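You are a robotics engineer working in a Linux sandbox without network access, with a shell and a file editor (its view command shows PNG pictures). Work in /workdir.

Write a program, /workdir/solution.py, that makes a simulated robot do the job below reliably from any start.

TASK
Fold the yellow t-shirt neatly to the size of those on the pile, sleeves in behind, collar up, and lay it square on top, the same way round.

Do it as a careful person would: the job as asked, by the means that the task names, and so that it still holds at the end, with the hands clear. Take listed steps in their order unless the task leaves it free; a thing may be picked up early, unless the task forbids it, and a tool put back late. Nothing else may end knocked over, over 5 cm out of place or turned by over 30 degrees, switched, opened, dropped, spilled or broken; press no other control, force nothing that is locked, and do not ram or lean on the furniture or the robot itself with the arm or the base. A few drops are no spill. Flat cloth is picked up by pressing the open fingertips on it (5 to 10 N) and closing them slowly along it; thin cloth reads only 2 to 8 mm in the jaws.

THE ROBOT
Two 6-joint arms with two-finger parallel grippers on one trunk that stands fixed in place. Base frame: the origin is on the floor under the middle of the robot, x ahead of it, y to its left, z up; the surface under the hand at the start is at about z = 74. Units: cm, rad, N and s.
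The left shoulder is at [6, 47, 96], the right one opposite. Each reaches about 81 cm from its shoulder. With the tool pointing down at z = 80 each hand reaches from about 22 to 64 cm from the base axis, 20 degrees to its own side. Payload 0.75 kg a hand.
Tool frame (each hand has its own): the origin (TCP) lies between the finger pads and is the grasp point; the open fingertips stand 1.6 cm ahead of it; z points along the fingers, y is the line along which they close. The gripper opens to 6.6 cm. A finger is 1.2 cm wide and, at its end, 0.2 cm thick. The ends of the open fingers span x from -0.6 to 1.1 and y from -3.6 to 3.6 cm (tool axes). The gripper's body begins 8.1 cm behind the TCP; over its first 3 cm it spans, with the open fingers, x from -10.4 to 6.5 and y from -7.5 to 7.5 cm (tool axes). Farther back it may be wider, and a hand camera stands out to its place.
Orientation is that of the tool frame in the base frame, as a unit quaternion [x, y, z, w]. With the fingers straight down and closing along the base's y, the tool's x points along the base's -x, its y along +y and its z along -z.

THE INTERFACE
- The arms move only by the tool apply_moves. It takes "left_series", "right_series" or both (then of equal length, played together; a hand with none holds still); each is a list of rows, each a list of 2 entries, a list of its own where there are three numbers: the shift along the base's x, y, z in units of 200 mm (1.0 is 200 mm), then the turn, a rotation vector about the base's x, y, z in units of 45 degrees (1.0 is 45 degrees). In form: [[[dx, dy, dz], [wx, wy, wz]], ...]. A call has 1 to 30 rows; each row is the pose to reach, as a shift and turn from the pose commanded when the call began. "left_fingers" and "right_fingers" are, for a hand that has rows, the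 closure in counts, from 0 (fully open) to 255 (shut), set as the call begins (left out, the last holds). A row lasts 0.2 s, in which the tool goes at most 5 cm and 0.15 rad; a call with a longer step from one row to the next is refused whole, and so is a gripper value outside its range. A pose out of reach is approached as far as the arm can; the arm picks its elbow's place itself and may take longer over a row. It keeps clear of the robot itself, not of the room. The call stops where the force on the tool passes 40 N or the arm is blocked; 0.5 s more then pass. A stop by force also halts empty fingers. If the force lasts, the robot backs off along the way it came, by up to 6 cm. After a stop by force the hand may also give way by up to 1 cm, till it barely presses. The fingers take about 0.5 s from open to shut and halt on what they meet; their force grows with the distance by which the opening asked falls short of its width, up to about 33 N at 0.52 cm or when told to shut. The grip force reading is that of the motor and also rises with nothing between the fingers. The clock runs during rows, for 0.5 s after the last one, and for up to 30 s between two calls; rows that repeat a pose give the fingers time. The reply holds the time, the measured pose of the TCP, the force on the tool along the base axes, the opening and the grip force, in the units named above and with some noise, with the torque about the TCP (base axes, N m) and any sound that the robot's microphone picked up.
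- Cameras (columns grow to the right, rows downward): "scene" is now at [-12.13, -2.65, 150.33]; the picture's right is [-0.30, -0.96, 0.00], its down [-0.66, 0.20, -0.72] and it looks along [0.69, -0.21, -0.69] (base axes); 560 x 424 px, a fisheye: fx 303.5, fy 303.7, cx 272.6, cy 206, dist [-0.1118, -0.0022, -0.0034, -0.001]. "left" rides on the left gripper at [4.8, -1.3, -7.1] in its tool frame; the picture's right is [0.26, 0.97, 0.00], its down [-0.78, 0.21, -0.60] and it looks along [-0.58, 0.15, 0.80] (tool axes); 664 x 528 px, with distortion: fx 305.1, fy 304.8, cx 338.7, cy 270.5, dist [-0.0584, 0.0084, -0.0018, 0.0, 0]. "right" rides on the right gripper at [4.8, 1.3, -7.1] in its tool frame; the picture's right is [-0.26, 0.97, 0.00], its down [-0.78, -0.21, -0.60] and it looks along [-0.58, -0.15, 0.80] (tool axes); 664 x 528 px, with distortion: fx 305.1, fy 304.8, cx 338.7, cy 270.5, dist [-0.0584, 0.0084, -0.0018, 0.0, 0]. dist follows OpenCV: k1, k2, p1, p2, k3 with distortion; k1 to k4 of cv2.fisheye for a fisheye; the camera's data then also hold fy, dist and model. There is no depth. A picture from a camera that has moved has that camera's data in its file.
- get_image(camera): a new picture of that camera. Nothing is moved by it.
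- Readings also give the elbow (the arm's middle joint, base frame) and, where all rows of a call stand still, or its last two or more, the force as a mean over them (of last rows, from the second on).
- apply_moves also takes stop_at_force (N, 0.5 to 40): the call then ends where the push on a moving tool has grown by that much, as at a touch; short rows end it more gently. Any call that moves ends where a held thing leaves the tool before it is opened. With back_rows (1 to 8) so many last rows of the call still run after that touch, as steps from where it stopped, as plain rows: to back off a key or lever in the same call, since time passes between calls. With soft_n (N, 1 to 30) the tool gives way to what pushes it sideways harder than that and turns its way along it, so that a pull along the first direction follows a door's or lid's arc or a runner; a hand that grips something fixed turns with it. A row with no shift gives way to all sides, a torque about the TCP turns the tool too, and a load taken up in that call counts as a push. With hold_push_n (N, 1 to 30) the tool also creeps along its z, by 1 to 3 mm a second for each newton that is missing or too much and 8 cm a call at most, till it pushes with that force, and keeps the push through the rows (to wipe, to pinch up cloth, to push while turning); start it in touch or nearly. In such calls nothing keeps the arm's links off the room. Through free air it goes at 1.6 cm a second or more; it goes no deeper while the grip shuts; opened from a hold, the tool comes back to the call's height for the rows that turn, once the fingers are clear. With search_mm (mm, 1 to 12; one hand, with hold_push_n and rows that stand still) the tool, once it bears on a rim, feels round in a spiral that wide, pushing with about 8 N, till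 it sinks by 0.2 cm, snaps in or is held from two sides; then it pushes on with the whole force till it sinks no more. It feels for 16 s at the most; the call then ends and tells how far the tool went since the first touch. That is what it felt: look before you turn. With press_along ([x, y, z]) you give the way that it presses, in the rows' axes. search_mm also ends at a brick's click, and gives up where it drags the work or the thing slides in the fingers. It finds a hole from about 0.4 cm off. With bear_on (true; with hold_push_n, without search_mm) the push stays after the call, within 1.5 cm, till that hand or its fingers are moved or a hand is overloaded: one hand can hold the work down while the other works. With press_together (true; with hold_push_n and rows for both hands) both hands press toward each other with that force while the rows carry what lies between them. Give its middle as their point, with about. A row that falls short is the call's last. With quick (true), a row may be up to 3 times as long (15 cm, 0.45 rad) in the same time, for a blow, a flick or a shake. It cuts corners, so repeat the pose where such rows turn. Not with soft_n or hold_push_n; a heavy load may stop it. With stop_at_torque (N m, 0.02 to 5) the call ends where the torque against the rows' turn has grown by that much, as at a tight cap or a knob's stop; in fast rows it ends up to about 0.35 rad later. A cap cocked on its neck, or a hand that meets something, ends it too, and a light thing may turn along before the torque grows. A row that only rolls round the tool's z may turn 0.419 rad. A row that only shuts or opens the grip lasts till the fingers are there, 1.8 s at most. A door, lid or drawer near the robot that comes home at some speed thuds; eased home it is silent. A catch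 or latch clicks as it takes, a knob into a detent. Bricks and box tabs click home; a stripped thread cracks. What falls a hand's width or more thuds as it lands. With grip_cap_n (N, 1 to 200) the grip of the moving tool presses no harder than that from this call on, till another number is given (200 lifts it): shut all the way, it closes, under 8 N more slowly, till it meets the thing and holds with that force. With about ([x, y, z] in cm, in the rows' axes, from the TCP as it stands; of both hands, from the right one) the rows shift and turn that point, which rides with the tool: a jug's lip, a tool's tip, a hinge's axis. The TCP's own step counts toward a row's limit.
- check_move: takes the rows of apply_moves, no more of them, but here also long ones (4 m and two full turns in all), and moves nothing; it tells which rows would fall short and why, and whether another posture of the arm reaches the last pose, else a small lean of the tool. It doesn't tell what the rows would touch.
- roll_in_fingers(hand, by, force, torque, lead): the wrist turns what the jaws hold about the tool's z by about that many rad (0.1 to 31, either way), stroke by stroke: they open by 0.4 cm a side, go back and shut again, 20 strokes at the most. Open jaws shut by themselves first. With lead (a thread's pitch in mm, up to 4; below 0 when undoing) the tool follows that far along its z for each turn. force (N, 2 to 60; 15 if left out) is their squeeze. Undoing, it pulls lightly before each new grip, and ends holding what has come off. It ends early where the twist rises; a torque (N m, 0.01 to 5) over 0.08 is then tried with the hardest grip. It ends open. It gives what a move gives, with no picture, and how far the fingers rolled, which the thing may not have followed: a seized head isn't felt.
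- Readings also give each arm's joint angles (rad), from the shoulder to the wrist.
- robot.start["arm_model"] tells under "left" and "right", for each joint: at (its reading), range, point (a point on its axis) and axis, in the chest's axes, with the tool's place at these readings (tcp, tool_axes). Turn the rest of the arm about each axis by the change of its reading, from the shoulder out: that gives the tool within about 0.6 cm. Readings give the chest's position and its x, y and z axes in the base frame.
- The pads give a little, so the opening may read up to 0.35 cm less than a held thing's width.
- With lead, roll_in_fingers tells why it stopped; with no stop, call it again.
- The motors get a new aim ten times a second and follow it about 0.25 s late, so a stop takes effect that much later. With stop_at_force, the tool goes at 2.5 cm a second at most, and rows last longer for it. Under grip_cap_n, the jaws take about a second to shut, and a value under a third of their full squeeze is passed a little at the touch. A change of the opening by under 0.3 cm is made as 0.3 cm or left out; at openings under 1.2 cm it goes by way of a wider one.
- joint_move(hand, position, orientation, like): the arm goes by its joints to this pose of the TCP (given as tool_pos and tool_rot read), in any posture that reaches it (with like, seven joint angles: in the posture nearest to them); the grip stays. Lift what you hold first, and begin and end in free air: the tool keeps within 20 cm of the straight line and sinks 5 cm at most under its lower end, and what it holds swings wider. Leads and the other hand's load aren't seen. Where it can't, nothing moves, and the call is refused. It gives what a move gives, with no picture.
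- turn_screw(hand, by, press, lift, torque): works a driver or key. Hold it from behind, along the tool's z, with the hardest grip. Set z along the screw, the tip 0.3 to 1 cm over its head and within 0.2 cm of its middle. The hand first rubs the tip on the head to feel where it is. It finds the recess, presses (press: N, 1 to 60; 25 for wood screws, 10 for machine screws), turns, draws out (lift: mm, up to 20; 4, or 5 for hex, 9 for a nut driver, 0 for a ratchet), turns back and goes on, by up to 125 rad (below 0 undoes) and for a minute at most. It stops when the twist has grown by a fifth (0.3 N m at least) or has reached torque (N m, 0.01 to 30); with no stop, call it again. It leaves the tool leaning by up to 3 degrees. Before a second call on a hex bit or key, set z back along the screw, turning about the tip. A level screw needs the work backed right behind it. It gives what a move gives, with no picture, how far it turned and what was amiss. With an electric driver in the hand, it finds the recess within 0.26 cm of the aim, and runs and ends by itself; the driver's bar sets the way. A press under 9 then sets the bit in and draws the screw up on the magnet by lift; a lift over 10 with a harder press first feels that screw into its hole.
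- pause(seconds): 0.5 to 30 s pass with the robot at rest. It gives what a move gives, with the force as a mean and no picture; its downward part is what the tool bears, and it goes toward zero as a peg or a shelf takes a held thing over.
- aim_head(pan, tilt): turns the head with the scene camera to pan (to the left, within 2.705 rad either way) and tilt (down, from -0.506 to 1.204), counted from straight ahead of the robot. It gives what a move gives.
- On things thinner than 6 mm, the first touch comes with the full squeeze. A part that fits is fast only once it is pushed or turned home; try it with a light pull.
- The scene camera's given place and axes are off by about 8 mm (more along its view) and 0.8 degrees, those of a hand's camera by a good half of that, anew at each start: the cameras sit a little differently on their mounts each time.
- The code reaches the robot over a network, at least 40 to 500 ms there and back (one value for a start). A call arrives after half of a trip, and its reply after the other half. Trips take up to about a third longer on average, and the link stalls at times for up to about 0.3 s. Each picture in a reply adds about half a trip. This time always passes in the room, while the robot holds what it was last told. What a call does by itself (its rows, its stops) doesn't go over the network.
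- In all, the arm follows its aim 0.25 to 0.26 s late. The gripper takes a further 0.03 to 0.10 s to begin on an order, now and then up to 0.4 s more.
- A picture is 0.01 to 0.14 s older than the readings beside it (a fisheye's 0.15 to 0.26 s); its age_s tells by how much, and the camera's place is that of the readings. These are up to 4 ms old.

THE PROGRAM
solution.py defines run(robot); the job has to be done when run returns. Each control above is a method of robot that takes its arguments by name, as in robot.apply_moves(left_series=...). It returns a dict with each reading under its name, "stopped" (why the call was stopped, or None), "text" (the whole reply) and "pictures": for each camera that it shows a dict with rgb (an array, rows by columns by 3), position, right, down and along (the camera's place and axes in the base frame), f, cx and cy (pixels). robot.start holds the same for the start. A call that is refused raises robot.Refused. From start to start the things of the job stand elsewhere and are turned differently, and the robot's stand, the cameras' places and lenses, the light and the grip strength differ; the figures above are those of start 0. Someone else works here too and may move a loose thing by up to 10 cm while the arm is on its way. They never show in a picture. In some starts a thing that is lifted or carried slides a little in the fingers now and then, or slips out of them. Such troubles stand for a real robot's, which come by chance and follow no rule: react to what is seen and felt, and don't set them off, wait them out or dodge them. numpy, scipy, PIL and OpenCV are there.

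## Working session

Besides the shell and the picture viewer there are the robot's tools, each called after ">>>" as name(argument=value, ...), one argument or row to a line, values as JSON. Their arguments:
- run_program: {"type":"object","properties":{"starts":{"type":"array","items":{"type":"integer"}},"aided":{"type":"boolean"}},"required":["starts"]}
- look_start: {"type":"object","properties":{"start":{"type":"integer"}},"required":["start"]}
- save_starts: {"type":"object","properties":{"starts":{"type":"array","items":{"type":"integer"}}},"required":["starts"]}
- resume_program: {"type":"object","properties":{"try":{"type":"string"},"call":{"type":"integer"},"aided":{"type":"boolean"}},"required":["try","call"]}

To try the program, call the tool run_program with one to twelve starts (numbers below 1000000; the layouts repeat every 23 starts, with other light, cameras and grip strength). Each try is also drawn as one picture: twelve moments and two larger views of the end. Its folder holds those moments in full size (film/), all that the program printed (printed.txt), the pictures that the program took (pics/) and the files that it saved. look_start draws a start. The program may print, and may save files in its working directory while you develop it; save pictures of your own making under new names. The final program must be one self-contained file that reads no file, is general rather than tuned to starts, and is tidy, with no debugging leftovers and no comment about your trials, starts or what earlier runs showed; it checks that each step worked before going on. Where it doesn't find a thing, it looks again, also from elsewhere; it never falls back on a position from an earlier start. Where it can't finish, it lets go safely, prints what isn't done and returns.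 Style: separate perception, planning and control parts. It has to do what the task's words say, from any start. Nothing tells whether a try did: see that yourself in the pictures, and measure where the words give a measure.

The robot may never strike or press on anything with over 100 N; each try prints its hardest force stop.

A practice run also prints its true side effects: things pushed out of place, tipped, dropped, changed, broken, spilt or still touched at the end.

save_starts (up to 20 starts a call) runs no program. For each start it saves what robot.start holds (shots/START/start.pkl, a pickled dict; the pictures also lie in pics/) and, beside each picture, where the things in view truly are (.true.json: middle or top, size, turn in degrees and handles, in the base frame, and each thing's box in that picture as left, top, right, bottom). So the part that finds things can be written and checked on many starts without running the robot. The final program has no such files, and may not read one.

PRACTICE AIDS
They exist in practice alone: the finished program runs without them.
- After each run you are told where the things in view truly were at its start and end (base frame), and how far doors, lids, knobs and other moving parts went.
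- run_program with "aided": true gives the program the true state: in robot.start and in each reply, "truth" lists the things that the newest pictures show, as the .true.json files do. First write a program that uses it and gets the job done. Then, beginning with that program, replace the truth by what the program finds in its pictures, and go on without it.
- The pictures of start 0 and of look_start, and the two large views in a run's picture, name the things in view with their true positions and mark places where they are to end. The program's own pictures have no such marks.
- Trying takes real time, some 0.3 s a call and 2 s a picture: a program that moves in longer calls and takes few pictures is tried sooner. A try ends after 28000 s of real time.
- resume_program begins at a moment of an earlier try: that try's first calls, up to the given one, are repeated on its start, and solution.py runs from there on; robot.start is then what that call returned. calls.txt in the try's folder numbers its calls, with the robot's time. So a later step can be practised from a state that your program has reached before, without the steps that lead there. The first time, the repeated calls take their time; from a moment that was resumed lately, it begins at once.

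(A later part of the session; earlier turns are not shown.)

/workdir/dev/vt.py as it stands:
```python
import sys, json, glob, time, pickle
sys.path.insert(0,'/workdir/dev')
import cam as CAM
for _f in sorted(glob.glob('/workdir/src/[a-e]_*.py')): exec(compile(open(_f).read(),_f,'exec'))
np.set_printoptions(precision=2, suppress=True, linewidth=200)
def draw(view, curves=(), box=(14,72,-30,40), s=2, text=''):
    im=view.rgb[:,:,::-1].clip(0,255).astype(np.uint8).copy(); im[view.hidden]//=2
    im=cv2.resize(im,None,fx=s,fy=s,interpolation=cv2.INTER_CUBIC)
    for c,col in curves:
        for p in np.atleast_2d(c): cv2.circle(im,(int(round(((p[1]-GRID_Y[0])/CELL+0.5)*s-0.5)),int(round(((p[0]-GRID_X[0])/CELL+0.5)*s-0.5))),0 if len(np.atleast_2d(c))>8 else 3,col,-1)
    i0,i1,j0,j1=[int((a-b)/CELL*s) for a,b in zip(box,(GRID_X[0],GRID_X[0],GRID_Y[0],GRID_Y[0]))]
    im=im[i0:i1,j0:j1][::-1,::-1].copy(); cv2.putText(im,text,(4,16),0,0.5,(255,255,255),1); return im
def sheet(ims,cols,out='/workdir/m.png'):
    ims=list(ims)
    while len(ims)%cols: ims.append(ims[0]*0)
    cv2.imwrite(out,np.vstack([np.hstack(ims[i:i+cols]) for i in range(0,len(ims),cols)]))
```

```bash
cd /workdir; cat src/d_control.py; cat src/e_job.py
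```

```text
# ---------------------------------------------------------------- control

class Arm:
    """An arm's kinematics, its readings and what it was last told."""
    EASY_STRETCH, LONGEST_STRETCH = 57.5, 58.8
    FRICTION_LAG = np.radians([0.2, 1.0, 0.45, 0.3, 0.2, 0.15])

    def __init__(self, name, start):
        model, chest = start['arm_model'][name], np.array(start['chest position'])
        self.name = name
        self.joints = [i for i, axis in enumerate(model['axis']) if np.linalg.norm(axis) > 0.5]
        self.zero = np.array(model['at'])[self.joints]
        self.points = np.array(model['point'])[self.joints] + chest
        self.axes = np.array(model['axis'])[self.joints]
        self.axes /= np.linalg.norm(self.axes, axis=1)[:, None]
        self.tcp, self.tool_axes = np.array(model['tcp']) + chest, Rot.from_matrix(np.array(model['tool_axes']).T).as_matrix()
        self.shoulder, self.hand_length = self.points[1], np.linalg.norm(self.tcp - self.points[4])
        self.offsets, self.lag = np.zeros(6), np.zeros(6)
        self.read(start)
        self.settle(self.pose)

    def read(self, reply):
        self.reply = reply
        angles = np.array(reply[self.name + '_joint angles'])[self.joints]
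        tool = np.array(reply[self.name + '_tool_pos']), Rot.from_quat(reply[self.name + '_tool_rot'])
        self.pose = self.unwound(Pose.of_tool(*self.shifted(*tool, angles, self.offsets)))
        self.angles, self.width = angles + self.offsets, reply[self.name + '_gripper_width']

    def calibrate(self, offsets):
        """From now on take the joints to stand this far from their readings."""
        self.offsets = offsets
        self.read(self.reply)
        self.settle(self.pose)

    def wrist(self, pose):
        return pose.tcp - self.hand_length * pose.along - self.shoulder

    def stretch(self, pose):
        return np.linalg.norm(self.wrist(pose))

    def roll(self, pose):
        return wrap(pose.yaw - bearing(self.wrist(pose)))

    def unwound(self, pose):
        """The pose with its yaw counted so that the wrist passes none of its stops on the way to another."""
        return Pose(pose.p, bearing(self.wrist(pose)) + self.roll(pose), pose.lean)

    def within_reach(self, pose):
        """The pose, leant away from the shoulder as far as the arm's length asks."""
        straight = Pose(pose.p, pose.yaw, Pose.lean_towards(pose.p - self.shoulder))

        def excess(share):
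            return self.stretch(pose.toward(straight, share)) - self.LONGEST_STRETCH

        if excess(0) <= 0:
            return pose
        return straight if excess(1) >= 0 else pose.toward(straight, optimize.brentq(excess, 0, 1, xtol=0.003))

    def forward(self, angles):
        """The TCP, the tool's rotation and their Jacobian."""
        turned, shift, points, axes = np.eye(3), np.zeros(3), [], []
        for turn, axis, point in zip(Rot.from_rotvec(self.axes * (angles - self.zero)[:, None]).as_matrix(), self.axes, self.points):
            points.append(turned @ point + shift)
            axes.append(turned @ axis)
            shift, turned = shift + turned @ (point - turn @ point), turned @ turn
        tcp, axes = turned @ self.tcp + shift, np.array(axes)
        return tcp, Rot.from_matrix(turned @ self.tool_axes), np.vstack([np.cross(axes, tcp - np.array(points)).T, axes.T])

    def inverse(self, pose, angles):
        weight, wanted = np.array([1, 1, 1, 20, 20, 20.]), pose.rotation
        for _ in range(20):
            tcp, rotation, jacobian = self.forward(angles)
            error = np.r_[pose.tcp - tcp, (wanted * rotation.inv()).as_rotvec()] * weight
            if np.abs(error).max() < 0.01:
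                break
            jacobian = jacobian * weight[:, None]
            step = np.linalg.solve(jacobian.T @ jacobian + 0.3 * np.eye(6), jacobian.T @ error)
            angles = angles + step * min(1, 0.4 / np.abs(step).max())
        return angles

    def shifted(self, tcp, rotation, angles, change):
        """Where the tool gets by this change of the joints."""
        (p0, r0, _), (p1, r1, _) = self.forward(angles), self.forward(angles + change)
        return tcp + p1 - p0, r1 * r0.inv() * rotation

    def tip_shifts(self, pose):
        """The fingertips' shift for a radian of each joint."""
        jacobian = self.forward(self.inverse(pose, self.angles))[2]
        return jacobian[:3] + np.cross(jacobian[3:].T, TIP * pose.along).T

    def as_read(self, pose):
        return Pose.of_tool(*self.shifted(pose.tcp, pose.rotation, self.inverse(pose, self.angles), -self.offsets))

    def led(self, pose, angles):
        """The command under which the joints' offsets and friction leave the tool at the pose."""
        return self.shifted(pose.tcp, pose.rotation, angles, self.lag - self.offsets)

    def commands(self, path, pressing):
        angles, commands = self.inverse(self.goal, self.angles), [self.command]
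        for pose in path:
            before, angles = angles, self.inverse(pose, angles)
            if not pressing:
                change = angles - before
                self.lag = self.lag + (self.FRICTION_LAG * np.sign(change) - self.lag) * np.clip(np.abs(change) / np.radians(0.5), 0, 1)
            commands.append(self.led(pose, angles))
        return commands

    def settle(self, goal, pressing=False, stopped=False):
        """Take up where a call has left the arm, so that the next one makes up for its sag."""
        self.goal = goal
        if stopped:
            self.goal, self.lag = self.pose, np.zeros(6)
        elif pressing:
            sink = np.linalg.lstsq(self.forward(self.angles)[2], [0, 0, -0.5, 0, 0, 0], rcond=None)[0]
            self.lag = sink + self.FRICTION_LAG * np.clip(sink / np.radians(0.2), -1, 1)
            self.goal = Pose(self.pose.p, goal.yaw, goal.lean)
        self.command = self.led(self.pose, self.angles)


class Hands:
    """Moves and grips of both arms."""
    HELD = both(0.17)       # read in the jaws with any cloth at all
    TRAVEL_HEIGHT = 85

    def __init__(self, robot):
        self.robot = robot
        self.arms = {h: Arm(h, robot.start) for h in HANDS}

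    @staticmethod
    def pressing(force):
        return dict(hold_push_n=force, press_along=[0, 0, -1])

    def goals(self, hands=HANDS):
        return {h: self.arms[h].goal for h in hands}

    def play(self, paths, opening=None, **options):
        """Follow equally long paths, a row for each pose. Returns why that was cut short, or None."""
        pressing = 'hold_push_n' in options
        paths = {h: [self.arms[h].within_reach(pose) for pose in path] for h, path in paths.items()}
        commands = [self.arms[h].commands(path, pressing) for h, path in paths.items()]
        rows = []
        for before, after in zip(zip(*commands), list(zip(*commands))[1:]):
            steps = [(b[0] - a[0], (b[1] * a[1].inv()).as_rotvec()) for a, b in zip(before, after)]
            parts = 1 + int(max(max(np.linalg.norm(shift) / 4.95, np.linalg.norm(turn) / 0.148) for shift, turn in steps))
            rows += [[(p + shift * i / parts, Rot.from_rotvec(turn * i / parts) * r) for (p, r), (shift, turn) in zip(before, steps)]
                     for i in range(1, parts + 1)]
        if opening is not None:
            options.update({h + '_fingers': int(round(255 * (1 - opening / OPEN))) for h in paths})
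        stopped = None
        while rows and not stopped:
            count = self.rows_in_call(rows, [self.arms[h].command[1] for h in paths])
            for h, series in zip(paths, zip(*rows[:count])):
                p0, r0 = self.arms[h].command
                options[h + '_series'] = [[((p - p0) / 20).tolist(), ((r * r0.inv()).as_rotvec() / (np.pi / 4)).tolist()] for p, r in series]
                self.arms[h].command = series[-1]
            reply, rows = self.robot.apply_moves(**options), rows[count:]
            stopped = reply['stopped'] or next((f'{key}: {value}' for key, value in reply.items() if 'approached as far' in key), None)
        for h, arm in self.arms.items():
            arm.read(reply)
            if h in paths:
                arm.settle(paths[h][-1], pressing, stopped)
        return stopped

    @staticmethod
    def rows_in_call(rows, rotations):
        """As many as a call takes, short of half a turn."""
        for count, row in enumerate(rows[:30]):
            if any((r * r0.inv()).magnitude() > 2.9 for (_, r), r0 in zip(row, rotations)):
                return count
        return 30

    def follow(self, way, **options):
        """Go in straight lines by the way's poses, each with the length of a row; the hands arrive together."""
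        now = self.goals(way[0][0])
        paths = {h: [] for h in now}
        for poses, stride in way:
            poses = {h: self.arms[h].unwound(pose) for h, pose in poses.items()}
            count = 1 + int(max(max(np.linalg.norm(poses[h].tcp - now[h].tcp) / stride,
                                    np.hypot(poses[h].yaw - now[h].yaw, np.linalg.norm(poses[h].lean - now[h].lean)) / 7.7) for h in now))
            for h in now:
                paths[h] += [now[h].toward(poses[h], i / count) for i in range(1, count + 1)]
            now = poses
        return self.play(paths, **options)

    def stay(self, hands, rows, **options):
        return self.play({h: [self.arms[h].goal] * rows for h in hands}, **options)

    def near(self, poses, distance):
        return all(np.linalg.norm(self.arms[h].pose.p - pose.p) < distance for h, pose in poses.items())

    def thinner_than(self, thickness, share=1.0):
        """The hands that hold less cloth than this share of their thickness."""
        return [h for h, arm in self.arms.items() if arm.width < share * thickness[h]]

    def travel(self, poses, opening=None, then=()):
        """Go to the poses over whatever lies on the table; hands that are in each other's way go one at a time."""
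        way = [{h: pose.at(max(pose.p[2], self.TRAVEL_HEIGHT)) for h, pose in stage.items()} for stage in (self.goals(poses), poses)]
        stopped = self.follow([(stage, 4.5) for stage in way] + list(then or [(poses, 4.5)]), opening=opening)
        if stopped and len(poses) > 1 and not then:
            for h in (*poses, *poses):
                if not self.near({h: poses[h]}, 4):
                    stopped = self.travel({h: poses[h]})
        return stopped

    def hover(self, grips, opening):
        """Bring the open fingertips to just over the cloth; tells whether they got there."""
        near = {h: pose.moved(z=0.6 + 0.6 * np.linalg.norm(pose.along[:2])) for h, pose in grips.items()}
        self.travel(grips, opening, [({h: pose.moved(z=3.3) for h, pose in near.items()}, 4.5), (near, 2.2)])
        return self.near(near, 2)

    def spread(self, hands, opening):
        """Open the fingers along the cloth, which flattens what they had gathered, and lift them off it."""
        self.stay(hands, 3, opening=opening, grip_cap_n=200, **self.pressing(3))
        self.follow([({h: pose.moved(z=1.8) for h, pose in self.goals(hands).items()}, 1.5)])

    def pinch(self, grips, force):
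        """Press on the cloth and shut the fingers along it. Returns the grips at the height where that was."""
        self.play({h: [pose.at(self.arms[h].goal.p[2])] * 5 for h, pose in grips.items()}, **self.pressing(force))
        if self.stay(grips, 6, opening=0, grip_cap_n=30, **self.pressing(force)):
            self.stay(grips, 5, opening=0)
        return {h: pose.at(self.arms[h].pose.p[2]) for h, pose in grips.items()}

    def pick_up(self, fold, thickness):
        """Pinch the cloth and try the hold on the first stretch of the fold's way; a hand that misses a layer tries again a little further on.

        Returns that way, or None with the hands open and off the cloth.
        """
        grips, trying = dict(fold.grips), HANDS
        for harder in (0, 1.5, 3):
            grips.update(self.pinch({h: grips[h] for h in trying}, fold.force + harder))
            trying = self.thinner_than(thickness)
            if not trying:
                way = fold.way(grips)
                self.follow(way[:1])
                trying = self.thinner_than(thickness, 0.85)
                if not trying:
                    return way
                self.follow([({h: pose.moved(z=0.4) for h, pose in grips.items()}, 1.5)])
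            self.spread(trying, fold.opening + 0.4)
            grips.update({h: grips[h].moved(fold.further[h]) for h in trying})
            self.follow([({h: grips[h].moved(z=z) for h in trying}, 1.2) for z in (1.8, 0.6)])
        self.spread(HANDS, fold.opening)
        return None

    def carry(self, way):
        """Take the cloth on along the way, one stretch to a call, so that the arms' sag is made up for as it changes.

        Where it slips from a hand or the arms cannot go on, it is taken back. Tells whether it got to the end.
        """
        for done, (poses, stride) in enumerate(way[1:], 1):
            stopped = self.follow([(poses, stride)])
            if self.thinner_than(self.HELD, 0.6) or stopped and not self.near(poses, 4):
                self.follow(way[:done][::-1])
                return False
        return True

    def release(self, outward, opening):
        """Open a little, slide off the fold, each hand its way, and draw the fingers out lengthwise, so that they hook nothing."""
        self.stay(outward, 1, opening=opening)
        self.follow([({h: pose.moved(far * outward[h] - back * pose.along[:2], -back * pose.along[2]) for h, pose in self.goals(outward).items()}, stride)
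                     for far, back, stride in ((2.5, 0.5, 2.2), (3, 8, 4))])

    def shove(self, arm, stroke):
        """Feel for the table where the stroke begins, follow it just above, higher if the fingers rub, and draw back. Returns where they got to."""
        start = stroke[0]
        self.travel({arm.name: start}, OPEN, [({arm.name: start.moved(-unit(start.yaw), 5)}, 4.5), ({arm.name: start}, 2)])
        self.stay([arm.name], 5, **self.pressing(2))
        level = np.clip(arm.pose.p[2], TABLE - 0.5, TABLE + 0.6) + 0.5
        for pose in stroke:
            if self.follow([({arm.name: pose.at(level)}, 1.3)]):
                break
            if arm.reply[arm.name + '_ft_force'][2] > 6:
                level = max(level, arm.pose.p[2]) + 0.3
        reached = arm.pose
        self.follow([({arm.name: arm.goal.moved(-far * unit(arm.goal.yaw), z)}, 2.5) for far, z in ((1.5, 0.5), (2.5, 8))])
        return reached


# ---------------------------------------------------------------- the job

class Job:
    PUSHER = 'right'
    # The head's pan and tilt and the hands' place out of its view: as a rule, and for looking again.
    VANTAGES = (((0.0, 0.9), (38, 40, 102)), ((-0.35, 0.8), (30, 46, 108)), ((0.35, 0.8), (30, 46, 108)))

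    def __init__(self, robot):
        self.robot, self.hands = robot, Hands(robot)
        self.arms = self.hands.arms
        self.gaze, self.correction, self.heading = None, np.zeros(6), None
        self.pile, self.home, self.pile_outline, self.pile_level = None, None, outline_of(FOLDED), TABLE + 3.3

    def aim(self, gaze):
        if gaze != self.gaze:
            self.robot.aim_head(pan=gaze[0], tilt=gaze[1])
            self.gaze = gaze

    def camera(self):
        return Camera(self.robot.get_image(camera='scene')['pictures']['scene'], self.correction)

    def look(self, yaws, find):
        """What find makes of a picture with both hands out of the way, turned as they are needed next."""
        for gaze, place in self.VANTAGES:
            self.aim(gaze)
            self.hands.travel({h: Pose(np.multiply(place, (1, SIDE[h], 1)), yaw) for h, yaw in zip(HANDS, yaws)}, 5)
            try:
                return find(self.camera())
            except Trouble as trouble:
                reason = trouble
        raise reason

    def see_pile(self, camera):
        self.pile = find_pile(TopView(camera, self.pile_level), self.pile_outline, self.pile)
        return self.pile

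    def calibrate(self):
        """Find how the head's camera sits and how far the joints are off, from where it shows the fingertips."""
        upright = {h: arm.tip_shifts(Pose([40, SIDE[h] * 20, 82], 0)) for h, arm in self.arms.items()}
        sightings = []
        for gaze, _ in self.VANTAGES:
            self.aim(gaze)
            for poses in tour_for_calibration():
                self.hands.follow([(poses, 4.5), (poses, 4.5)], opening=0)
                camera = self.camera()
                for h, arm in self.arms.items():
                    pixel = find_fingertip(camera, arm.pose)
                    if pixel is not None:
                        sightings.append((h, camera.picture, arm.pose.p + arm.pose.rotation.apply([0.3, 0, -0.2]), arm.tip_shifts(arm.pose), pixel))
            if len(sightings) >= 5:
                break
        self.correction, offsets = fit_calibration(sightings, upright)
        for h, arm in self.arms.items():
            arm.calibrate(offsets[h])

    def fold(self, yaws, plan, lies_smooth=None):
        """Look, pinch where the plan says unless something has moved meanwhile, try the hold, carry and let go.

        Only in the last tries will a pinch do that has missed a layer.
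        """
        def survey(camera):
            view = TopView(camera)
            return view, plan(camera, view)

        for tries_left in range(6, 0, -1):
            view, fold = self.look(yaws, survey)
            if not self.hands.hover(fold.grips, fold.opening) or TopView(self.camera()).new_cloth(view) > 15:
                continue
            way = self.hands.pick_up(fold, fold.thickness if tries_left > 3 else Hands.HELD)
            if way:
                arrived, laying = self.hands.carry(way), way[-1 - fold.laying:]
                for _ in range(3):
                    if not arrived or not fold.laying or lies_smooth(TopView(self.camera()), fold.heading):
                        break
                    arrived = self.hands.carry(laying[::-1]) and self.hands.carry(laying)
                self.hands.release(fold.outward, fold.loosening)
                if arrived:
                    self.heading = fold.heading
                    return fold
        raise Trouble('the cloth could not be pinched up and held')

    def turn_over(self):
        def plan(camera, view):
            shirt = find_shirt(view, range(-180, 180, 6))
            inside = HALF_WIDTH - TurnOver.ASIDE
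            hem = {h: find_hem_corner(view, shirt, SIDE[h], inside, LENGTH).at(0, -SIDE[h] * inside) for h in HANDS}
            if min(point[0] for point in hem.values()) < DrawOut.HEM_AT - 0.6:
                return DrawOut(self.arms, shirt, hem)
            return TurnOver(self.arms, shirt, hem, self.see_pile(camera))

        if not any(isinstance(self.fold((-90, 90), plan, left_shoulder_is_smooth), TurnOver) for _ in range(4)):
            raise Trouble('the hem could not be drawn into reach')

    def fold_left_side(self):
        def plan(_, view):
            shirt = find_face_up(view, self.heading)
            collar = find_collar(view, shirt)
            hem = find_hem_corner(view, shirt, 1, HALF_WIDTH - CREASE_AT_HEM[1], FACE_UP_LENGTH)
            return FirstSide(self.arms, collar.moved(-shoulder_droop(view, collar, 1)), hem)

        def lies_under(view, _):
            return cloth_beyond(view, self.arms['right'].pose.p[:2], self.arms['left'].pose.p[:2]) < 3

        self.fold((self.heading - 180, self.heading), plan, lies_under)

    def fold_right_side(self):
        def plan(_, view):
            shirt = find_face_up(view, self.heading, (1,))
            check_folded_under(view, shirt, 1)
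            collar = shirt.moved(0, shirt.local(find_collar(view, shirt).origin)[1])
            hem = find_hem_corner(view, shirt, -1, HALF_WIDTH - CREASE_AT_HEM[-1], FACE_UP_LENGTH)
            return SecondSide(self.arms, collar.moved(-shoulder_droop(view, collar, -1)), hem)

        self.fold((self.heading, self.heading + 150), plan)

    def fetch_pile(self):
        def survey(camera):
            view = TopView(camera, TABLE + 1)
            check_folded_under(view, find_strip(view, self.heading), -1)
            return self.see_pile(camera)

        self.home = self.look((self.heading, self.pile.heading + 90), survey)
        self.slide_pile(lambda pile: OntoPile.misplacement(self.arms, pile))

    def lay_on_pile(self):
        def plan(camera, _):
            return OntoPile(self.arms, find_strip(TopView(camera, TABLE + 1), self.heading), self.see_pile(camera), self.home)

        self.fold((self.heading, self.heading), plan)
        self.pile_level += 0.7
        self.pile_outline = self.look((self.heading, self.pile.heading - 90), lambda camera: outline_about(TopView(camera, self.pile_level), self.pile))

    def return_pile(self):
        if self.home is not None:
            self.slide_pile(lambda pile: np.abs(self.home.offset(pile)) / [1, 1, 4] - 1.6)

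    def slide_pile(self, misplacement):
        """Push the pile, a stretch at a time, till it is misplaced no more. How the fingers sat on a side in one push serves the next."""
        arm, sides = self.arms[self.PUSHER], {0: (10.2, 0), 90: (9.1, 0), 180: (9.8, 0), -90: (8.9, 0)}
        for count in range(8):
            if misplacement(self.pile).max() < 0.3 * max(0, count - 2):
                break
            push = plan_push(arm, self.pile, misplacement, sides)
            if push is None:
                break
            travel, before = push.length if push.length < 14 else min(18, 0.65 * push.length), self.pile
            fingers = self.hands.shove(arm, push.stroke(travel))
            self.pile = push.pile_after(travel)
            ahead = self.look((self.arms['left'].goal.yaw, arm.goal.yaw), self.see_pile).moved(turn=push.way)
            if np.linalg.norm(ahead.origin - before.origin) > 1.5:
                sides[push.way] = (np.clip(-ahead.local(fingers.p[:2])[0], 8.5, 11.5), np.clip(wrap(fingers.yaw - ahead.heading), -10, 10))
            else:
                sides[push.way] = (push.depth - 0.8, push.twist)
        if misplacement(self.pile).max() > 2:
            raise Trouble('the pile could not be pushed to its place')

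    def inspect(self):
        pass

    def let_go(self):
        """Set down what the hands may still hold, and take them clear."""
        holding = [h for h, arm in self.arms.items() if 0.1 < arm.width < 1.5]
        if holding:
            self.hands.follow([({h: pose.at(min(pose.p[2], TABLE + PILE_HEIGHT + 3)) for h, pose in self.hands.goals(holding).items()}, 2)])
            self.hands.release({h: np.zeros(2) for h in holding}, OPEN)
        self.hands.travel({h: Pose(np.multiply(self.VANTAGES[0][1], (1, SIDE[h], 1)), pose.yaw) for h, pose in self.hands.goals().items()}, 5)


def run(robot):
    job = Job(robot)

    def carry_out(*steps):
        """Do the steps in their order; where one fails, let go and tell what is left undone."""
        for i, (_, step) in enumerate(steps):
            try:
                step()
            except (Trouble, robot.Refused) as trouble:
                print(f'Not done: {", ".join(name for name, _ in steps[i:])} ({trouble}).')
                job.let_go()
                return False
        return True

    laid = carry_out(('finding the hands in the picture', job.calibrate), ('turning the shirt face up', job.turn_over),
                     ('folding its left side under', job.fold_left_side), ('folding its right side under', job.fold_right_side),
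                     ('bringing the pile into reach', job.fetch_pile), ('laying the shirt on the pile', job.lay_on_pile))
    carry_out(('sliding the pile back', job.return_pile))
    if laid:
        carry_out(('making the shirt lie neat and square', job.inspect))
```

```bash
cd /workdir; cp -r src src_048; cat dev/tail.py; cat dev/mk2.py; cat dev/t12.py; ls runs | tail -30; ls dev
```

```text
# ================= development only
import traceback
np.set_printoptions(precision=1, suppress=True, linewidth=200)
STATE = {'clock': 0, 'truth': None, 'pic': -1, 'calls': 0}
def log(*a):
    with open('log.txt', 'a') as f: print(f"[{STATE['clock']:.0f} c{STATE['calls']}]", *a, file=f)

class Proxy:
    def __init__(self, robot): self._r = robot; self.start = robot.start; self.Refused = robot.Refused
    def __getattr__(self, name):
        f = getattr(self._r, name)
        def call(**kw):
            r = f(**kw); STATE['calls'] += 1; STATE['clock'] = r.get('clock', STATE['clock'])
            if name == 'get_image' and r.get('truth'): STATE['truth'] = r['truth']
            return r
        return call

def true_things():
    t = STATE['truth'] or []
    shirt = [x for x in t if x['name'] == 'yellow t-shirt']
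    slabs = sorted([x for x in t if x['name'] != 'yellow t-shirt' and 'shirt' in x['name']], key=lambda x: -x['centre'][2])
    return (shirt[0] if shirt else None), slabs

def fs(f): return f'({f.origin[0]:.1f},{f.origin[1]:.1f},{f.heading:.0f})'
def wrapf(owner, name, after):
    f = owner[name] if isinstance(owner, dict) else getattr(owner, name)
    def g(*a, **k):
        r = f(*a, **k); after(r, *a, **k); return r
    if isinstance(owner, dict): owner[name] = g
    else: setattr(owner, name, g)

def state(hands):
    return ' | '.join(f"{h[0]} {a.pose.p} e{a.pose.p - a.goal.p} y{a.pose.yaw:.0f} l{np.hypot(*a.pose.lean):.0f} w{a.width}" for h, a in hands.arms.items())
def on_shirt(r, *a, **k):
    s, _ = true_things()
    log('shirt', fs(r), 'share %.2f' % STATE['share'], *(['neck err', r.moved(-0.7).local(s['neck'][:2]), 'top', s['top_z'], 'hem', r.local(np.array(s['own_corners'])[:2, :2]).ravel()] if s else []))
    if s: log('tips', r.local(np.array(s['own_corners'])[2:, :2]).ravel())
def on_pile(r, *a, **k):
    _, slabs = true_things()
    log('pile', fs(r), *[f"true {r.offset(Frame(s['centre'][:2], s['yaw'] + 90))}" for s in slabs])
G = globals()
wrapf(G, 'find_shirt', on_shirt); wrapf(G, 'find_pile', on_pile)
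def on_collar(r, *a):
    s, _ = true_things(); log('collar', fs(r), *(['neck err', r.moved(-0.7).local(s['neck'][:2])] if s else []))
wrapf(G, 'find_collar', on_collar); wrapf(G, 'find_strip', on_collar)
wrapf(G, 'find_hem_corner', lambda r, v, shirt, *a: log('corner', shirt.local(r.origin)))
wrapf(Hands, 'spread', lambda r, self, hands, *a: log('spread', hands))
wrapf(Hands, 'pick_up', lambda r, self, fold, t: log('picked', type(fold).__name__, bool(r), *[a.width for a in self.arms.values()]))
wrapf(TopView, 'fit', lambda r, *a: STATE.update(share=r[1]))
wrapf(Hands, 'shove', lambda r, self, arm, stroke: (log('shoved', r.p, round(r.yaw), 'aim', stroke[-1].p)))
wrapf(G, 'plan_push', lambda p, *a: log('push', p and f'way {p.way} len {p.length:.1f} drift {p.drift:.0f} turn {p.bend * p.length:.0f} aside {p.aside:.1f} side {np.array(a[-1][p.way])}'))
wrapf(Hands, 'play', lambda r, self, *a, **k: r and log('STOP', r.replace('out of reach, approached as far as the arm can', '')[:150], state(self)))
wrapf(Hands, 'pinch', lambda r, self, *a: log('pinch', state(self)))
wrapf(Hands, 'carry', lambda r, self, *a: log('laid', r, state(self)))
wrapf(TopView, 'new_cloth', lambda r, *a: r > 2 and log('new cloth', r))


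def onplane(cam, uv, z):
    p = cam.picture; K = np.array([[p['f'], 0, p['cx']], [0, p['fy'], p['cy']], [0, 0, 1]])
    n = cv2.fisheye.undistortPoints(np.asarray(uv, float).reshape(-1, 1, 2), K, np.array(p['dist'], float)).reshape(-1, 2)
    d = np.c_[n, np.ones(len(n))] @ cam.axes
    return cam.place + d * ((z - cam.place[2]) / d[:, 2:])

def truth_correction(pic, t):
    cam0 = Camera(pic); v = TopView(cam0); sp = np.array([.8, .8, .8, .014, .014, .014])
    c = np.array(t['own_corners'])[:, :2]; tf = Frame((c[0] + c[1]) / 2, bearing(c[1] - c[0]) - 90).moved(LENGTH)
    o = outline_of(PATTERN); o = o[v.sample(v.hidden, tf.at(*o.T)) < 0.5]; o = o[tf.at(*o.T)[:, 0] > 25]
    P = np.c_[tf.at(*o.T), np.full(len(o), 74.55)]
    res = lambda x: np.r_[v.sample(v.depth, onplane(cam0, Camera(pic, x * sp).pixel(P), v.z)[:, :2]) / 0.8, x]
    x = np.zeros(6)
    for f in (3, 0.7): x = least_squares(res, x, 0.05, loss='soft_l1', f_scale=f).x
    return x * sp

def on_calibrated(r, job):
    if USE_TRUTH:
        pic = job.look((-90, 90), lambda c: c).picture; s, _ = true_things()
        if s:
            x = truth_correction(pic, s); P = np.array([[30, 10, 74.5], [55, 10, 74.5], [37, -17, 74.5], [45, -45, 74.5]])
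            d = onplane(Camera(pic, job.correction), Camera(pic, x).pixel(P), 74.5) - P
            log('calibration error', d[:, :2].ravel(), 'raw', (onplane(Camera(pic), Camera(pic, x).pixel(P), 74.5) - P)[:, :2].ravel())
            np.save('corr_true.npy', x)
            
    np.save('corr.npy', job.correction)
wrapf(Job, 'calibrate', on_calibrated)
wrapf(G, 'fit_calibration', lambda r, s, u: log('calibrated', len(s), r[0] * [1, 1, 1, 57, 57, 57], *[np.degrees(o) for o in r[1].values()]))
def on_outline(r, view, frame):
    s, slabs = true_things(); log('outline', r.min(0), r.max(0))
    if s:
        top = Frame(slabs[0]['centre'][:2], slabs[0]['yaw'] + 90)
        log('packet neck', top.local(s['neck'][:2]), 'centre', top.local(s['centre'][:2]), 'corners', top.local(np.array(s['corners'])[:, :2]).ravel(), 'hem', top.local(np.array(s['own_corners'])[:2, :2]).ravel(), 'top', s['top_z'], 'pile moved', frame.offset(top))
wrapf(G, 'outline_about', on_outline)

def close_up(job, name='close'):
    hands, p = job.hands, job.pile
    hands.travel({'right': Pose(xyz(p.at(1.5), 106), p.heading, -20 * p.u)}, OPEN)
    hands.stay(['right'], 1)
    pic = job.robot.get_image(camera='right')['pictures']['right']; arm = hands.arms['right']; r = arm.reply
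    import pickle
    pickle.dump(dict(pic=pic, read=(r['right_tool_pos'], r['right_tool_rot']), true=(arm.pose.tcp, arm.pose.rotation.as_quat()), things=true_things(), pile=(*p.origin, p.heading)), open(name + '.pkl', 'wb'))

def packet(tag):
    s, slabs = true_things()
    if s and slabs:
        top = Frame(slabs[0]['centre'][:2], slabs[0]['yaw'] + 90)
        log(tag, 'neck', top.local(s['neck'][:2]), 'centre', top.local(s['centre'][:2]), 'corners', top.local(np.array(s['corners'])[:, :2]).ravel(), 'hem', top.local(np.array(s['own_corners'])[:2, :2]).ravel(), 'top', s['top_z'])
        return s, top
    return None, None

wrapf(G, 'cloth_beyond', lambda r, *a: log('beyond', r))
wrapf(G, 'shoulder_droop', lambda r, *a: log('droop', round(r, 2)))
wrapf(Job, '__init__', lambda r, self, robot: STATE.update(job=self))
plain_run = run
def run(robot):
    pan = robot.start['head pan, tilt']
    v = min(KEYS, key=lambda e: abs(e[0] - pan[0]) + abs(e[1] - pan[1]))[2]
    G.update(variant(v)); log('variant', v, variant(v))
    try:
        plain_run(Proxy(robot)); job = STATE['job']
        job.look((-60, job.arms['right'].goal.yaw), job.see_pile); packet('END')
        close_up(job)
    except Exception:
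        log('Traceback', traceback.format_exc()[-200:] if 'Trouble' in traceback.format_exc() else traceback.format_exc()[-700:])
"""mk2.py variant.py start... : builds solution.py from src + development tail"""
import sys, pickle, glob
tab=[(*pickle.load(open(f'/workdir/shots/{s}/start.pkl','rb'))['head pan, tilt'],i) for i,s in enumerate(sys.argv[2:])]
src=''.join(open(f).read() for f in sorted(glob.glob('/workdir/src/[a-e]_*.py')))
open('/workdir/solution.py','w').write(src+open('/workdir/dev/tail.py').read()+f'\nKEYS={tab}\n'+open(sys.argv[1]).read())
print(len({t[:2] for t in tab}),'distinct keys')
"""t12.py runs : packet table"""
import sys,re,glob,os,numpy as np
M=int(os.environ.get("M",2))
num=lambda s:np.array(list(map(float,s.split())))
for r in sys.argv[1:]:
  R=[]
  for d in sorted(glob.glob(f'/workdir/runs/{r}_start*')):
    try:
        L=open(d+'/log.txt').read().splitlines(); V=int([l for l in L if '] variant' in l][0].split()[3])
        pk=[l for l in L if re.search(r'\] (%s) '%os.environ.get('T','before|packet'),l)][0]; g=lambda k:num(re.search(k+r' \[(.*?)\]',pk)[1])
        sh=num([l for l in L if '] shirt' in l][-1].split('hem [')[1][:-1])
        C=g('corners').reshape(4,2); far=np.sort(C[C[:,0]>0][:,1]); near=np.sort(C[C[:,0]<0][:,1])
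        R.append((V,int(d.split('start')[1]),np.diff(far)[0],np.diff(near)[0],far.mean(),near.mean(),g('neck')[1],g('neck')[0],C[C[:,0]<0][:,0].mean(),*sh[1::2],*g('hem')[1::2],g('hem')[::2].mean(),float(re.search(r'top (\S+)',pk)[1])))
    except Exception as e: print(d[-11:],type(e).__name__)
  R=np.array(sorted(R,key=lambda r:(r[0]%M,r[0])))
  print(r,'V start far near  farc nearc neckv necku nearu  sL    sR   hemL  hemR  hemu   top')
  for x in R: print('%3d %3d '%tuple(x[:2])+' '.join('%5.1f'%y for y in x[2:]))
  for m in range(M): print('med ',m,' '+' '.join('%5.1f'%y for y in np.median(R[R[:,0]%M==m][:,2:],0)))
041_start316
041_start318
041_start319
041_start321
043_start316
044_start316
046_start400
046_start401
046_start402
046_start403
046_start404
046_start405
046_start406
046_start407
046_start408
046_start409
046_start410
046_start411
048_start401
048_start412
048_start413
048_start414
048_start415
048_start416
048_start417
048_start418
048_start419
048_start420
048_start421
048_start422
an3.py
an3b.py
an7.py
an8.py
calib.pkl
cam.py
cmp.py
corr019.pkl
ctl.py
cu.py
cu2.py
cu3.py
dr.py
dry.py
e1.py
e2.py
e3.py
e4.py
e5.py
e6.py
e7.py
e8.py
e9.py
edge.py
ft.py
ft2.py
g1.py
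hang.py
head8.py
held.py
kin.py
lay.py
lib0.py
lib1.py
mk.py
mk2.py
mkx.py
mkx2.py
mont.py
om.py
ops.py
p1.py
pu.py
pw.py
pw2.py
pw3.py
rl.py
rl2.py
st.py
sv.py
t1.py
t10.py
t11.py
t12.py
t2.py
t3.py
t4.py
t5.py
t6.py
t7.py
t8.py
t9.py
tail.py
tips.py
v1.py
v2.py
v3.py
v4.py
v5.py
v6.py
v7.py
v8.py
v9.py
vt.py
w1.py
w10.py
w11.py
w12.py
w13.py
w14.py
w15.py
w2.py
w3.py
w4.py
w5.py
w6.py
w7.py
w8.py
w9.py
watch.py
x1.py
x2.py
x3.py
x4.py
x5.py
z1.py
z2.py
z3.py
z4.py
```

```bash
cd /workdir; T=END M=2 python dev/t12.py 046 048; cat runs/048_start417/log.txt | tail -40; ls runs/048_start417; cat dev/cu.py
```

```text
046 V start far near  farc nearc neckv necku nearu  sL    sR   hemL  hemR  hemu   top
  0 400  17.8  15.3  -2.5  -0.1  -3.1   9.2 -10.1   2.4  -1.7   4.3  -4.9   4.5  82.3
  2 402  19.8  14.1   0.0   0.1  -0.1   9.7  -9.5   0.3  -0.0   2.1  -3.8   5.0  82.5
  4 404  19.3  14.8  -1.0   0.0  -0.5  10.5  -9.8   3.3  -1.4   2.1  -6.4   4.8  82.3
  6 406  18.0  15.1  -0.3  -1.0   0.4   9.1  -9.8   2.1  -3.0   2.8  -4.0   5.3  81.8
  8 408  19.4  15.3  -1.0  -0.4  -1.4   9.6  -9.7   1.3  -0.7   3.2  -3.6   4.8  81.8
 10 410  18.6  13.9  -1.0  -0.5  -1.0   9.5  -9.9   4.1  -0.5   4.9  -6.8   5.0  82.3
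  1 401  19.0  15.0  -2.2  -0.8  -4.2   9.7  -9.6   0.2   0.1   3.4  -3.7   4.1  82.5
  3 403  19.7  14.6  -0.2  -1.0  -0.7  10.5  -9.6   2.5  -1.9   4.2  -5.3   4.8  81.7
  5 405  18.3  14.3  -0.5  -0.4  -0.5  10.3  -9.2   1.9  -1.4   2.9  -5.1   5.2  82.3
  7 407  18.1  13.1  -0.8  -0.9  -0.2   9.5 -10.0   2.4   0.2   3.0  -5.3   5.7  82.0
  9 409  17.3  15.0  -1.2   0.7  -0.6   9.8  -9.1   0.0  -1.6   1.0  -4.5   5.5  81.4
 11 411  20.1  15.3  -0.5  -0.9  -0.5  10.1  -9.8   5.5  -2.0   8.1  -6.7   4.4  82.2
med  0   18.9  14.9  -1.0  -0.2  -0.8   9.6  -9.8   2.2  -1.0   3.0  -4.5   4.9  82.3
med  1   18.6  14.8  -0.6  -0.8  -0.6   9.9  -9.6   2.1  -1.5   3.2  -5.2   5.0  82.1
048 V start far near  farc nearc neckv necku nearu  sL    sR   hemL  hemR  hemu   top
  0 401  20.4  14.2   0.2  -0.3  -0.5   9.7 -10.2   1.8  -1.6   6.4  -5.2   5.3  82.0
  2 413  19.4  16.5   0.6   0.7   1.3   9.5  -9.6   3.3  -1.4   4.9  -7.6   6.2  82.1
  4 415  20.5  15.2  -0.8   0.6  -1.9  10.3  -9.0   3.8  -4.2   8.3  -6.3   6.2  81.9
  6 417  18.6  14.4  -0.1   1.1  -2.0  10.3  -9.4   2.8  -2.9   5.6 -10.9   4.8  82.2
  8 419  18.5  14.6   0.8   0.5  -0.1  10.2  -9.7   3.1  -2.6   7.2  -5.1   5.0  82.1
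 10 421  17.5  16.3   0.4  -0.9   0.3  10.4  -8.8   3.6  -3.6   5.8  -4.2   5.5  82.5
  1 412  18.9  16.5   0.4   0.2   0.4   9.8  -9.8   2.6  -2.7   5.2  -6.5   4.8  81.8
  3 414  17.5  16.1   0.2  -0.3   0.7   9.6  -9.9   3.8  -3.1   6.3  -5.5   5.7  82.1
  5 416  17.2  14.5   0.1   0.7  -0.4   9.4  -9.2   2.3  -3.4   6.6  -6.2   6.5  81.8
  7 418  19.9  16.0   1.6  -0.1   0.2  10.6  -9.2   5.2  -3.0   6.2  -7.7   3.5  82.0
  9 420  18.8  14.9  -0.4   0.0  -1.3  10.4  -9.7   3.1  -1.6   6.3  -6.2   5.3  81.6
 11 422  17.5  15.4   0.8   0.1   1.4   9.6  -9.4   3.4  -2.6   5.3  -7.4   6.9  81.6
med  0   19.0  14.9   0.3   0.5  -0.3  10.2  -9.5   3.2  -2.8   6.1  -5.8   5.4  82.1
med  1   18.1  15.7   0.3   0.1   0.3   9.7  -9.6   3.2  -2.9   6.2  -6.3   5.5  81.8
[89 c48] shirt (61.6,17.9,16) share 0.74 neck err [0.1 0.1] top 76.9 hem [-36.9   3.1 -38.3 -13.7]
[89 c48] tips [ -9.2 -22.4  -6.9  -3.5]
[89 c48] collar (61.9,18.1,17) neck err [-0.3  0. ]
[89 c48] corner [-38.7 -13.8]
[89 c48] droop 0.11
[98 c52] pinch l [59.5  8.5 74.6] e[0. 0. 0.] y11 l40 w0.46 | r [29.4  1.9 74.4] e[0. 0. 0.] y196 l7 w0.43
[99 c53] picked SecondSide True 0.43 0.41
[106 c57] laid True l [59.2  9.2 75.1] e[-0.   0.3 -0.3] y11 l40 w0.43 | r [29.3  2.  75.4] e[-0.  -0.   0.2] y196 l6 w0.41
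[113 c61] shirt (62.6,16.3,15) share 0.56 neck err [-0.6  0.2] top 77.0 hem [-37.5   2.8 -38.4  -2.9]
[113 c61] tips [-7.9  1.7 -8.4 -3.9]
[113 c61] collar (61.5,16.5,16) neck err [ 0.4 -0.4]
[113 c61] pile (41.0,-41.0,19) true [ 0.1 -0.7 -1.1] true [ 0.9 -1.1 -4.1]
[113 c61] push way 90 len 18.5 drift 0 turn 2 aside -0.2 side [9.1 0. ]
[127 c70] shoved [ 40.1 -37.8  75. ] 110 aim [ 40.3 -38.1  74.9]
[128 c72] pile (35.0,-28.8,28) true [ 0.  -0.4 -0.9] true [ 0.5 -1.5 -3.9]
[128 c72] push way 90 len 3.7 drift -4 turn -2 aside 1.8 side [10.4 -8.2]
[138 c78] shoved [ 36.9 -35.7  75.1] 107 aim [ 36.4 -35.5  74.9]
[140 c80] pile (33.8,-26.0,26) true [ 0.1 -0.4 -1.4] true [ 0.6 -1.3 -3.4]
[144 c82] shirt (62.7,16.2,15) share 0.55 neck err [-0.7  0.2] top 77.0 hem [-37.6   2.8 -38.5  -2.9]
[144 c82] tips [-8.   1.8 -8.5 -3.9]
[144 c82] collar (61.4,16.6,16) neck err [ 0.4 -0.4]
[144 c82] pile (33.8,-26.0,27) true [ 0.1 -0.4 -1.5] true [ 0.6 -1.3 -3.5]
[152 c86] pinch l [42.1 13.9 74.6] e[0. 0. 0.] y-74 l42 w0.51 | r [43.8  8.7 75.3] e[0. 0. 0.] y102 l47 w0.43
[155 c88] spread ['right']
[160 c91] pinch l [42.1 13.9 74.6] e[ 0.1 -0.  -0. ] y-74 l42 w0.51 | r [44.2  9.4 75.3] e[0. 0. 0.] y101 l48 w0.51
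[161 c92] picked OntoPile True 0.51 0.51
[174 c98] STOP left hand : row 7 (row 7: the arm would meet the robot's body; short by 1.4 cm and 0.017 rad) l [ 26.3 -25.5  81.3] e[0. 0. 0.] y-64 l51 w0.51 | r [ 28.1 -31.5  81.5] e[0. 0. 0.] y116 l42 w0.51
[174 c98] laid True l [ 26.3 -25.5  81.3] e[0. 0. 0.] y-64 l51 w0.51 | r [ 28.1 -31.5  81.5] e[0. 0. 0.] y116 l42 w0.51
[174 c99] held neck [10.  -1.3] centre [-0.8  0.5] corners [ 8.1  9.9 -8.1  8.5 -8.  -7.2  8.9 -8.8] hem [ 4.7  6.   4.5 -9.6] top 83.5
[176 c101] STOP left hand : row 1 (row 1: the arm would meet the robot's body; short by 1.3 cm and 0.0 rad) l [ 26.3 -25.3  80.9] e[0. 0. 0.] y-63 l50 w2.81 | r [ 26.8 -32.2  81.3] e[0. 0. 0.] y116 l42 w2.81
[182 c104] outline [-10.1 -12.2] [10.8  9.3]
[182 c104] packet neck [10.1 -1.4] centre [-0.6  0.5] corners [ 8.2 10.  -8.7  8.7 -9.5 -5.8  9.2 -8.9] hem [  4.8   6.    4.8 -10.2] top 82.3 pile moved [ 0.1 -0.4 -1.5]
[187 c107] push way -90 len 16.3 drift 1 turn -6 aside 0.5 side [8.9 0. ]
[200 c115] shoved [ 35.4 -27.1  74.9] -67 aim [ 35.3 -27.1  74.9]
[203 c117] pile (39.2,-36.6,27) true [ 0.2 -0.2 -1.6] true [ 0.7  0.9 -2.6]
[203 c117] push way -90 len 5.1 drift 0 turn -6 aside 2.0 side [10.2 -3.5]
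[214 c124] shoved [ 39.8 -31.   75.2] -73 aim [ 39.5 -31.1  74.9]
[216 c126] pile (41.2,-41.2,21) true [ 0.2 -0.2 -2.3] true [ 0.9  1.1 -3.3]
[220 c128] pile (41.2,-41.2,21) true [ 0.2 -0.2 -2.2] true [ 0.9  1.1 -3.2]
[220 c128] END neck [10.3 -2. ] centre [-0.7  0.2] corners [ 8.5  9.2 -9.1  8.3 -9.7 -6.1  9.1 -9.4] hem [  4.9   5.6   4.8 -10.9] top 82.2
before.pkl
calls.txt
close.pkl
corr.npy
film
film.png
log.txt
pics
printed.txt
solution.py
"""cu.py run : rectified hand-camera close-ups with the true top slab's outline"""
from vt import *
import os
def pinhole(pic,place,axes,P):
    x,y,z=np.moveaxis((P-place)@axes.T,-1,0); x,y=x/z,y/z
    k1,k2,p1,p2,k3=pic['dist']; r2=x*x+y*y; g=1+k1*r2+k2*r2**2+k3*r2**3
    xd=x*g+2*p1*x*y+p2*(r2+2*x*x); yd=y*g+p1*(r2+2*y*y)+2*p2*x*y
    return np.stack([pic['f']*xd+pic['cx'],pic['fy']*yd+pic['cy']],-1)
def closeup(d,z=79.6,S=8,R=15,name='close'):
    c=pickle.load(open(d+f'/{name}.pkl','rb')); pic=c['pic']
    p0,r0=np.array(c['read'][0]),Rot.from_quat(c['read'][1]); p1,r1=np.array(c['true'][0]),Rot.from_quat(c['true'][1])
    dr=r1*r0.inv(); place=p1+dr.apply(np.array(pic['position'])-p0); axes=dr.apply([pic[k] for k in('right','down','along')])
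    s,slabs=c['things']
    top=Frame(slabs[0]['centre'][:2],slabs[0]['yaw']+90) if slabs else Frame(c['pile'][:2],c['pile'][2])
    u,v=np.meshgrid(np.arange(R,-R,-1/S),np.arange(R,-R,-1/S),indexing='ij')
    P=np.dstack([top.at(u,v),np.full(u.shape,z)])
    px=pinhole(pic,place,axes,P).astype(np.float32)
    im=cv2.remap(pic['rgb'][:,:,::-1].copy(),px[...,0],px[...,1],cv2.INTER_LINEAR)
    im=np.clip(im*(200/np.percentile(im.max(-1),98)),0,255).astype(np.uint8)
    f=lambda q:(int((R-q[1])*S),int((R-q[0])*S))
    cv2.rectangle(im,f((9.95,9)),f((-9.95,-9)),(255,255,255),1)
    cv2.rectangle(im,f((11.45,10.5)),f((-11.45,-10.5)),(0,0,255),1)
    if s:
        for q in top.local(np.array(s['corners'])[:,:2]): cv2.circle(im,f(q),3,(255,0,0),-1)
        for q in top.local(np.array(s['own_corners'])[:,:2]): cv2.circle(im,f(q),3,(0,255,0),-1)
        cv2.circle(im,f(top.local(s['neck'][:2])),3,(255,0,255),-1)
    cv2.putText(im,d.split('start')[1],(4,16),0,0.6,(255,255,255),1)
    return im
if __name__=='__main__':
    ds=sorted(glob.glob(f'/workdir/runs/{sys.argv[1]}_start*'),key=lambda d:int(d.split('start')[1]))
    sheet([closeup(d,name=n) for d in ds for n in (sys.argv[2:] or ['close']) if os.path.exists(d+f'/{n}.pkl')],6)
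```

```bash
cd /workdir; cat runs/048_start417/printed.txt; tail -5 runs/048_start417/calls.txt; ls runs/048_start417/film runs/048_start417/pics | head -80; cat dev/vt.py; cat dev/w15.py; cat dev/dry.py
```

```text
127 219.9 s apply_moves
128 220.0 s get_image
129 223.8 s apply_moves
130 224.7 s apply_moves
131 224.8 s get_image
runs/048_start417/film:
00_0s.png
01_12s.png
02_31s.png
03_43s.png
04_60s.png
05_80s.png
06_102s.png
07_127s.png
08_144s.png
09_168s.png
10_203s.png
11_225s.png

runs/048_start417/pics:
000_left.json
000_left.png
000_right.json
000_right.png
000_scene.json
000_scene.png
003_scene.json
003_scene.png
005_scene.json
005_scene.png
007_scene.json
007_scene.png
009_scene.json
009_scene.png
011_scene.json
011_scene.png
013_scene.json
013_scene.png
028_scene.json
028_scene.png
033_scene.json
033_scene.png
035_scene.json
035_scene.png
052_scene.json
052_scene.png
058_scene.json
058_scene.png
060_scene.json
060_scene.png
073_scene.json
073_scene.png
086_scene.json
086_scene.png
095_scene.json
095_scene.png
097_scene.json
097_scene.png
099_scene.json
099_scene.png
116_scene.json
116_scene.png
121_scene.json
121_scene.png
124_right.json
124_right.png
135_scene.json
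135_scene.png
145_scene.json
145_scene.png
147_scene.json
147_scene.png
150_right.json
150_right.png
import sys, json, glob, time, pickle
sys.path.insert(0,'/workdir/dev')
import cam as CAM
for _f in sorted(glob.glob('/workdir/src/[a-e]_*.py')): exec(compile(open(_f).read(),_f,'exec'))
np.set_printoptions(precision=2, suppress=True, linewidth=200)
def draw(view, curves=(), box=(14,72,-30,40), s=2, text=''):
    im=view.rgb[:,:,::-1].clip(0,255).astype(np.uint8).copy(); im[view.hidden]//=2
    im=cv2.resize(im,None,fx=s,fy=s,interpolation=cv2.INTER_CUBIC)
    for c,col in curves:
        for p in np.atleast_2d(c): cv2.circle(im,(int(round(((p[1]-GRID_Y[0])/CELL+0.5)*s-0.5)),int(round(((p[0]-GRID_X[0])/CELL+0.5)*s-0.5))),0 if len(np.atleast_2d(c))>8 else 3,col,-1)
    i0,i1,j0,j1=[int((a-b)/CELL*s) for a,b in zip(box,(GRID_X[0],GRID_X[0],GRID_Y[0],GRID_Y[0]))]
    im=im[i0:i1,j0:j1][::-1,::-1].copy(); cv2.putText(im,text,(4,16),0,0.5,(255,255,255),1); return im
def sheet(ims,cols,out='/workdir/m.png'):
    ims=list(ims)
    while len(ims)%cols: ims.append(ims[0]*0)
    cv2.imwrite(out,np.vstack([np.hstack(ims[i:i+cols]) for i in range(0,len(ims),cols)]))
USE_TRUTH = False
def variant(v):
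    if v % 2 == 0: FirstSide.PATH, FirstSide.laying = ((7, 15.5),), 3
    if v // 2 % 2: CREASE_AT_HEM.update({1: 7.9, -1: 7.8}); FirstSide.CREASE = SecondSide.CREASE = 8.4
    return dict(V=v)
#---
wrapf(Job, 'lay_on_pile', lambda r, job: close_up(job, 'before'))
wrapf(Hands, 'pick_up', lambda r, self, fold, t: STATE.update(fold=fold))
def held(r, self, way):
    if isinstance(STATE['fold'], OntoPile): STATE['job'].camera(); packet('held')
wrapf(Hands, 'carry', held)
"""dry run of all motions on an ideal robot; reports stretch, roll, joint limits, hand distances, time"""
import os; exec(open("vt.py").read())
C=pickle.load(open('calib.pkl','rb'))
class Fake:
    def __init__(s,st):
        s.start=st; s.r={k:v for k,v in st.items() if k!='pictures'}; s.r['stopped']=None; s.arms={h:Arm(h,st) for h in HANDS}; s.t=0; s.worst={}
        s.lim={h:np.array(st['arm_model'][h]['range'])[s.arms[h].joints] for h in HANDS}
    def apply_moves(s,**k):
        n=0
        for h in HANDS:
            rows=k.get(h+'_series')
            if h+'_fingers' in k: s.r[h+'_gripper_width']=0.6 if k[h+'_fingers']==255 else 5
            if not rows: continue
            assert len(rows)<=30; n=len(rows)
            p0=np.array(s.r[h+'_tool_pos']); r0=Rot.from_quat(s.r[h+'_tool_rot']); a=s.arms[h]; pp,pr=p0,r0
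            for d,w in rows:
                p=p0+20*np.array(d); r=Rot.from_rotvec(np.array(w)*np.pi/4)*r0
                assert np.linalg.norm(p-pp)<=5 and (r*pr.inv()).magnitude()<=.15; pp,pr=p,r
                pose=Pose.of_tool(p,r); a.angles=a.inverse(pose,a.angles)
                m=np.degrees(np.minimum(a.angles-s.lim[h][:,0],s.lim[h][:,1]-a.angles))
                for key,val in ((h[0]+'joint',(round(m.min()),int(m.argmin()))),(h[0]+'mount',(round(mount_clearance(pose),1),)),(h[0]+'reach',(round(60-a.stretch(pose),1),)),(h[0]+'lean',(-round(np.hypot(*pose.lean)),)),(h[0]+'q5',(round(abs(np.degrees(a.angles[4]))),))):
                    s.worst[key]=min(s.worst.get(key,(99,)),val)
            s.r[h+'_tool_pos']=p; s.r[h+'_tool_rot']=r.as_quat(); q=np.zeros(7); q[a.joints]=a.angles; s.r[h+'_joint angles']=q
        s.t+=0.2*n+0.7; return s.r
    def rep(s,tag):
        print(f'  {tag} t={s.t:.0f} cpu={time.process_time()-s.c:.1f}',' '.join(f'{k}:{",".join(map(str,v))}' for k,v in s.worst.items())); s.worst={}; s.c=time.process_time()
Arm.FRICTION_LAG=np.zeros(6)
exec(open(sys.argv[1]).read().split('#---')[0]); globals().update(variant(int(sys.argv[2])))
for s in map(int,sys.argv[3:]):
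    f=Fake(pickle.load(open(f'/workdir/shots/{s}/start.pkl','rb'))); H=Hands(f); f.c=time.process_time(); print(s)
    T=C[s][1]; tp=max(T[1:],key=lambda t:t['centre'][2]); home=Frame(tp['centre'][:2],tp['yaw']+90)
    c=np.array(T[0]['own_corners'])[:,:2]; sh=Frame((c[0]+c[1])/2,bearing(c[1]-c[0])-90).moved(LENGTH)
    for p in tour_for_calibration(): H.follow([(p,4.5)],opening=0)
    f.rep('calib')
    def fold(tag,yaws,F):
        H.travel({h:Pose([38,SIDE[h]*40,102],y) for h,y in zip(HANDS,yaws)},5); H.hover(F.grips,5); print('    grips',[(x.p[:2].round(1),round(x.yaw),x.lean.round()) for x in F.grips.values()]); H.carry(H.pick_up(F,F.thickness)); H.release(F.outward,F.loosening); f.rep(tag); return F
    hem=lambda: {h:sh.at(-LENGTH,SIDE[h]*13) for h in HANDS}
    if hem()['left'][0]<24: fold('draw',(-90,90),DrawOut(H.arms,sh,hem())); sh=sh.moved(24.6-hem()['left'][0])
    e=fold('flip',(-90,90),TurnOver(H.arms,sh,hem(),home)).last.moved(-36.2,0.5,180)
    fold('A',(-45,135),FirstSide(H.arms,e,e.moved(-38.3,14.3)))
    P=Frame(*eval(os.environ.get('P','(38,-18),-5')))
    s2=Frame((61.3,18.4),14)
    fold('B',(15,165),SecondSide(H.arms,s2,s2.moved(-38.3,-15)))
    fold('half',(11,11),OntoPile(H.arms,Frame((62.5,17),12),P,P))
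```

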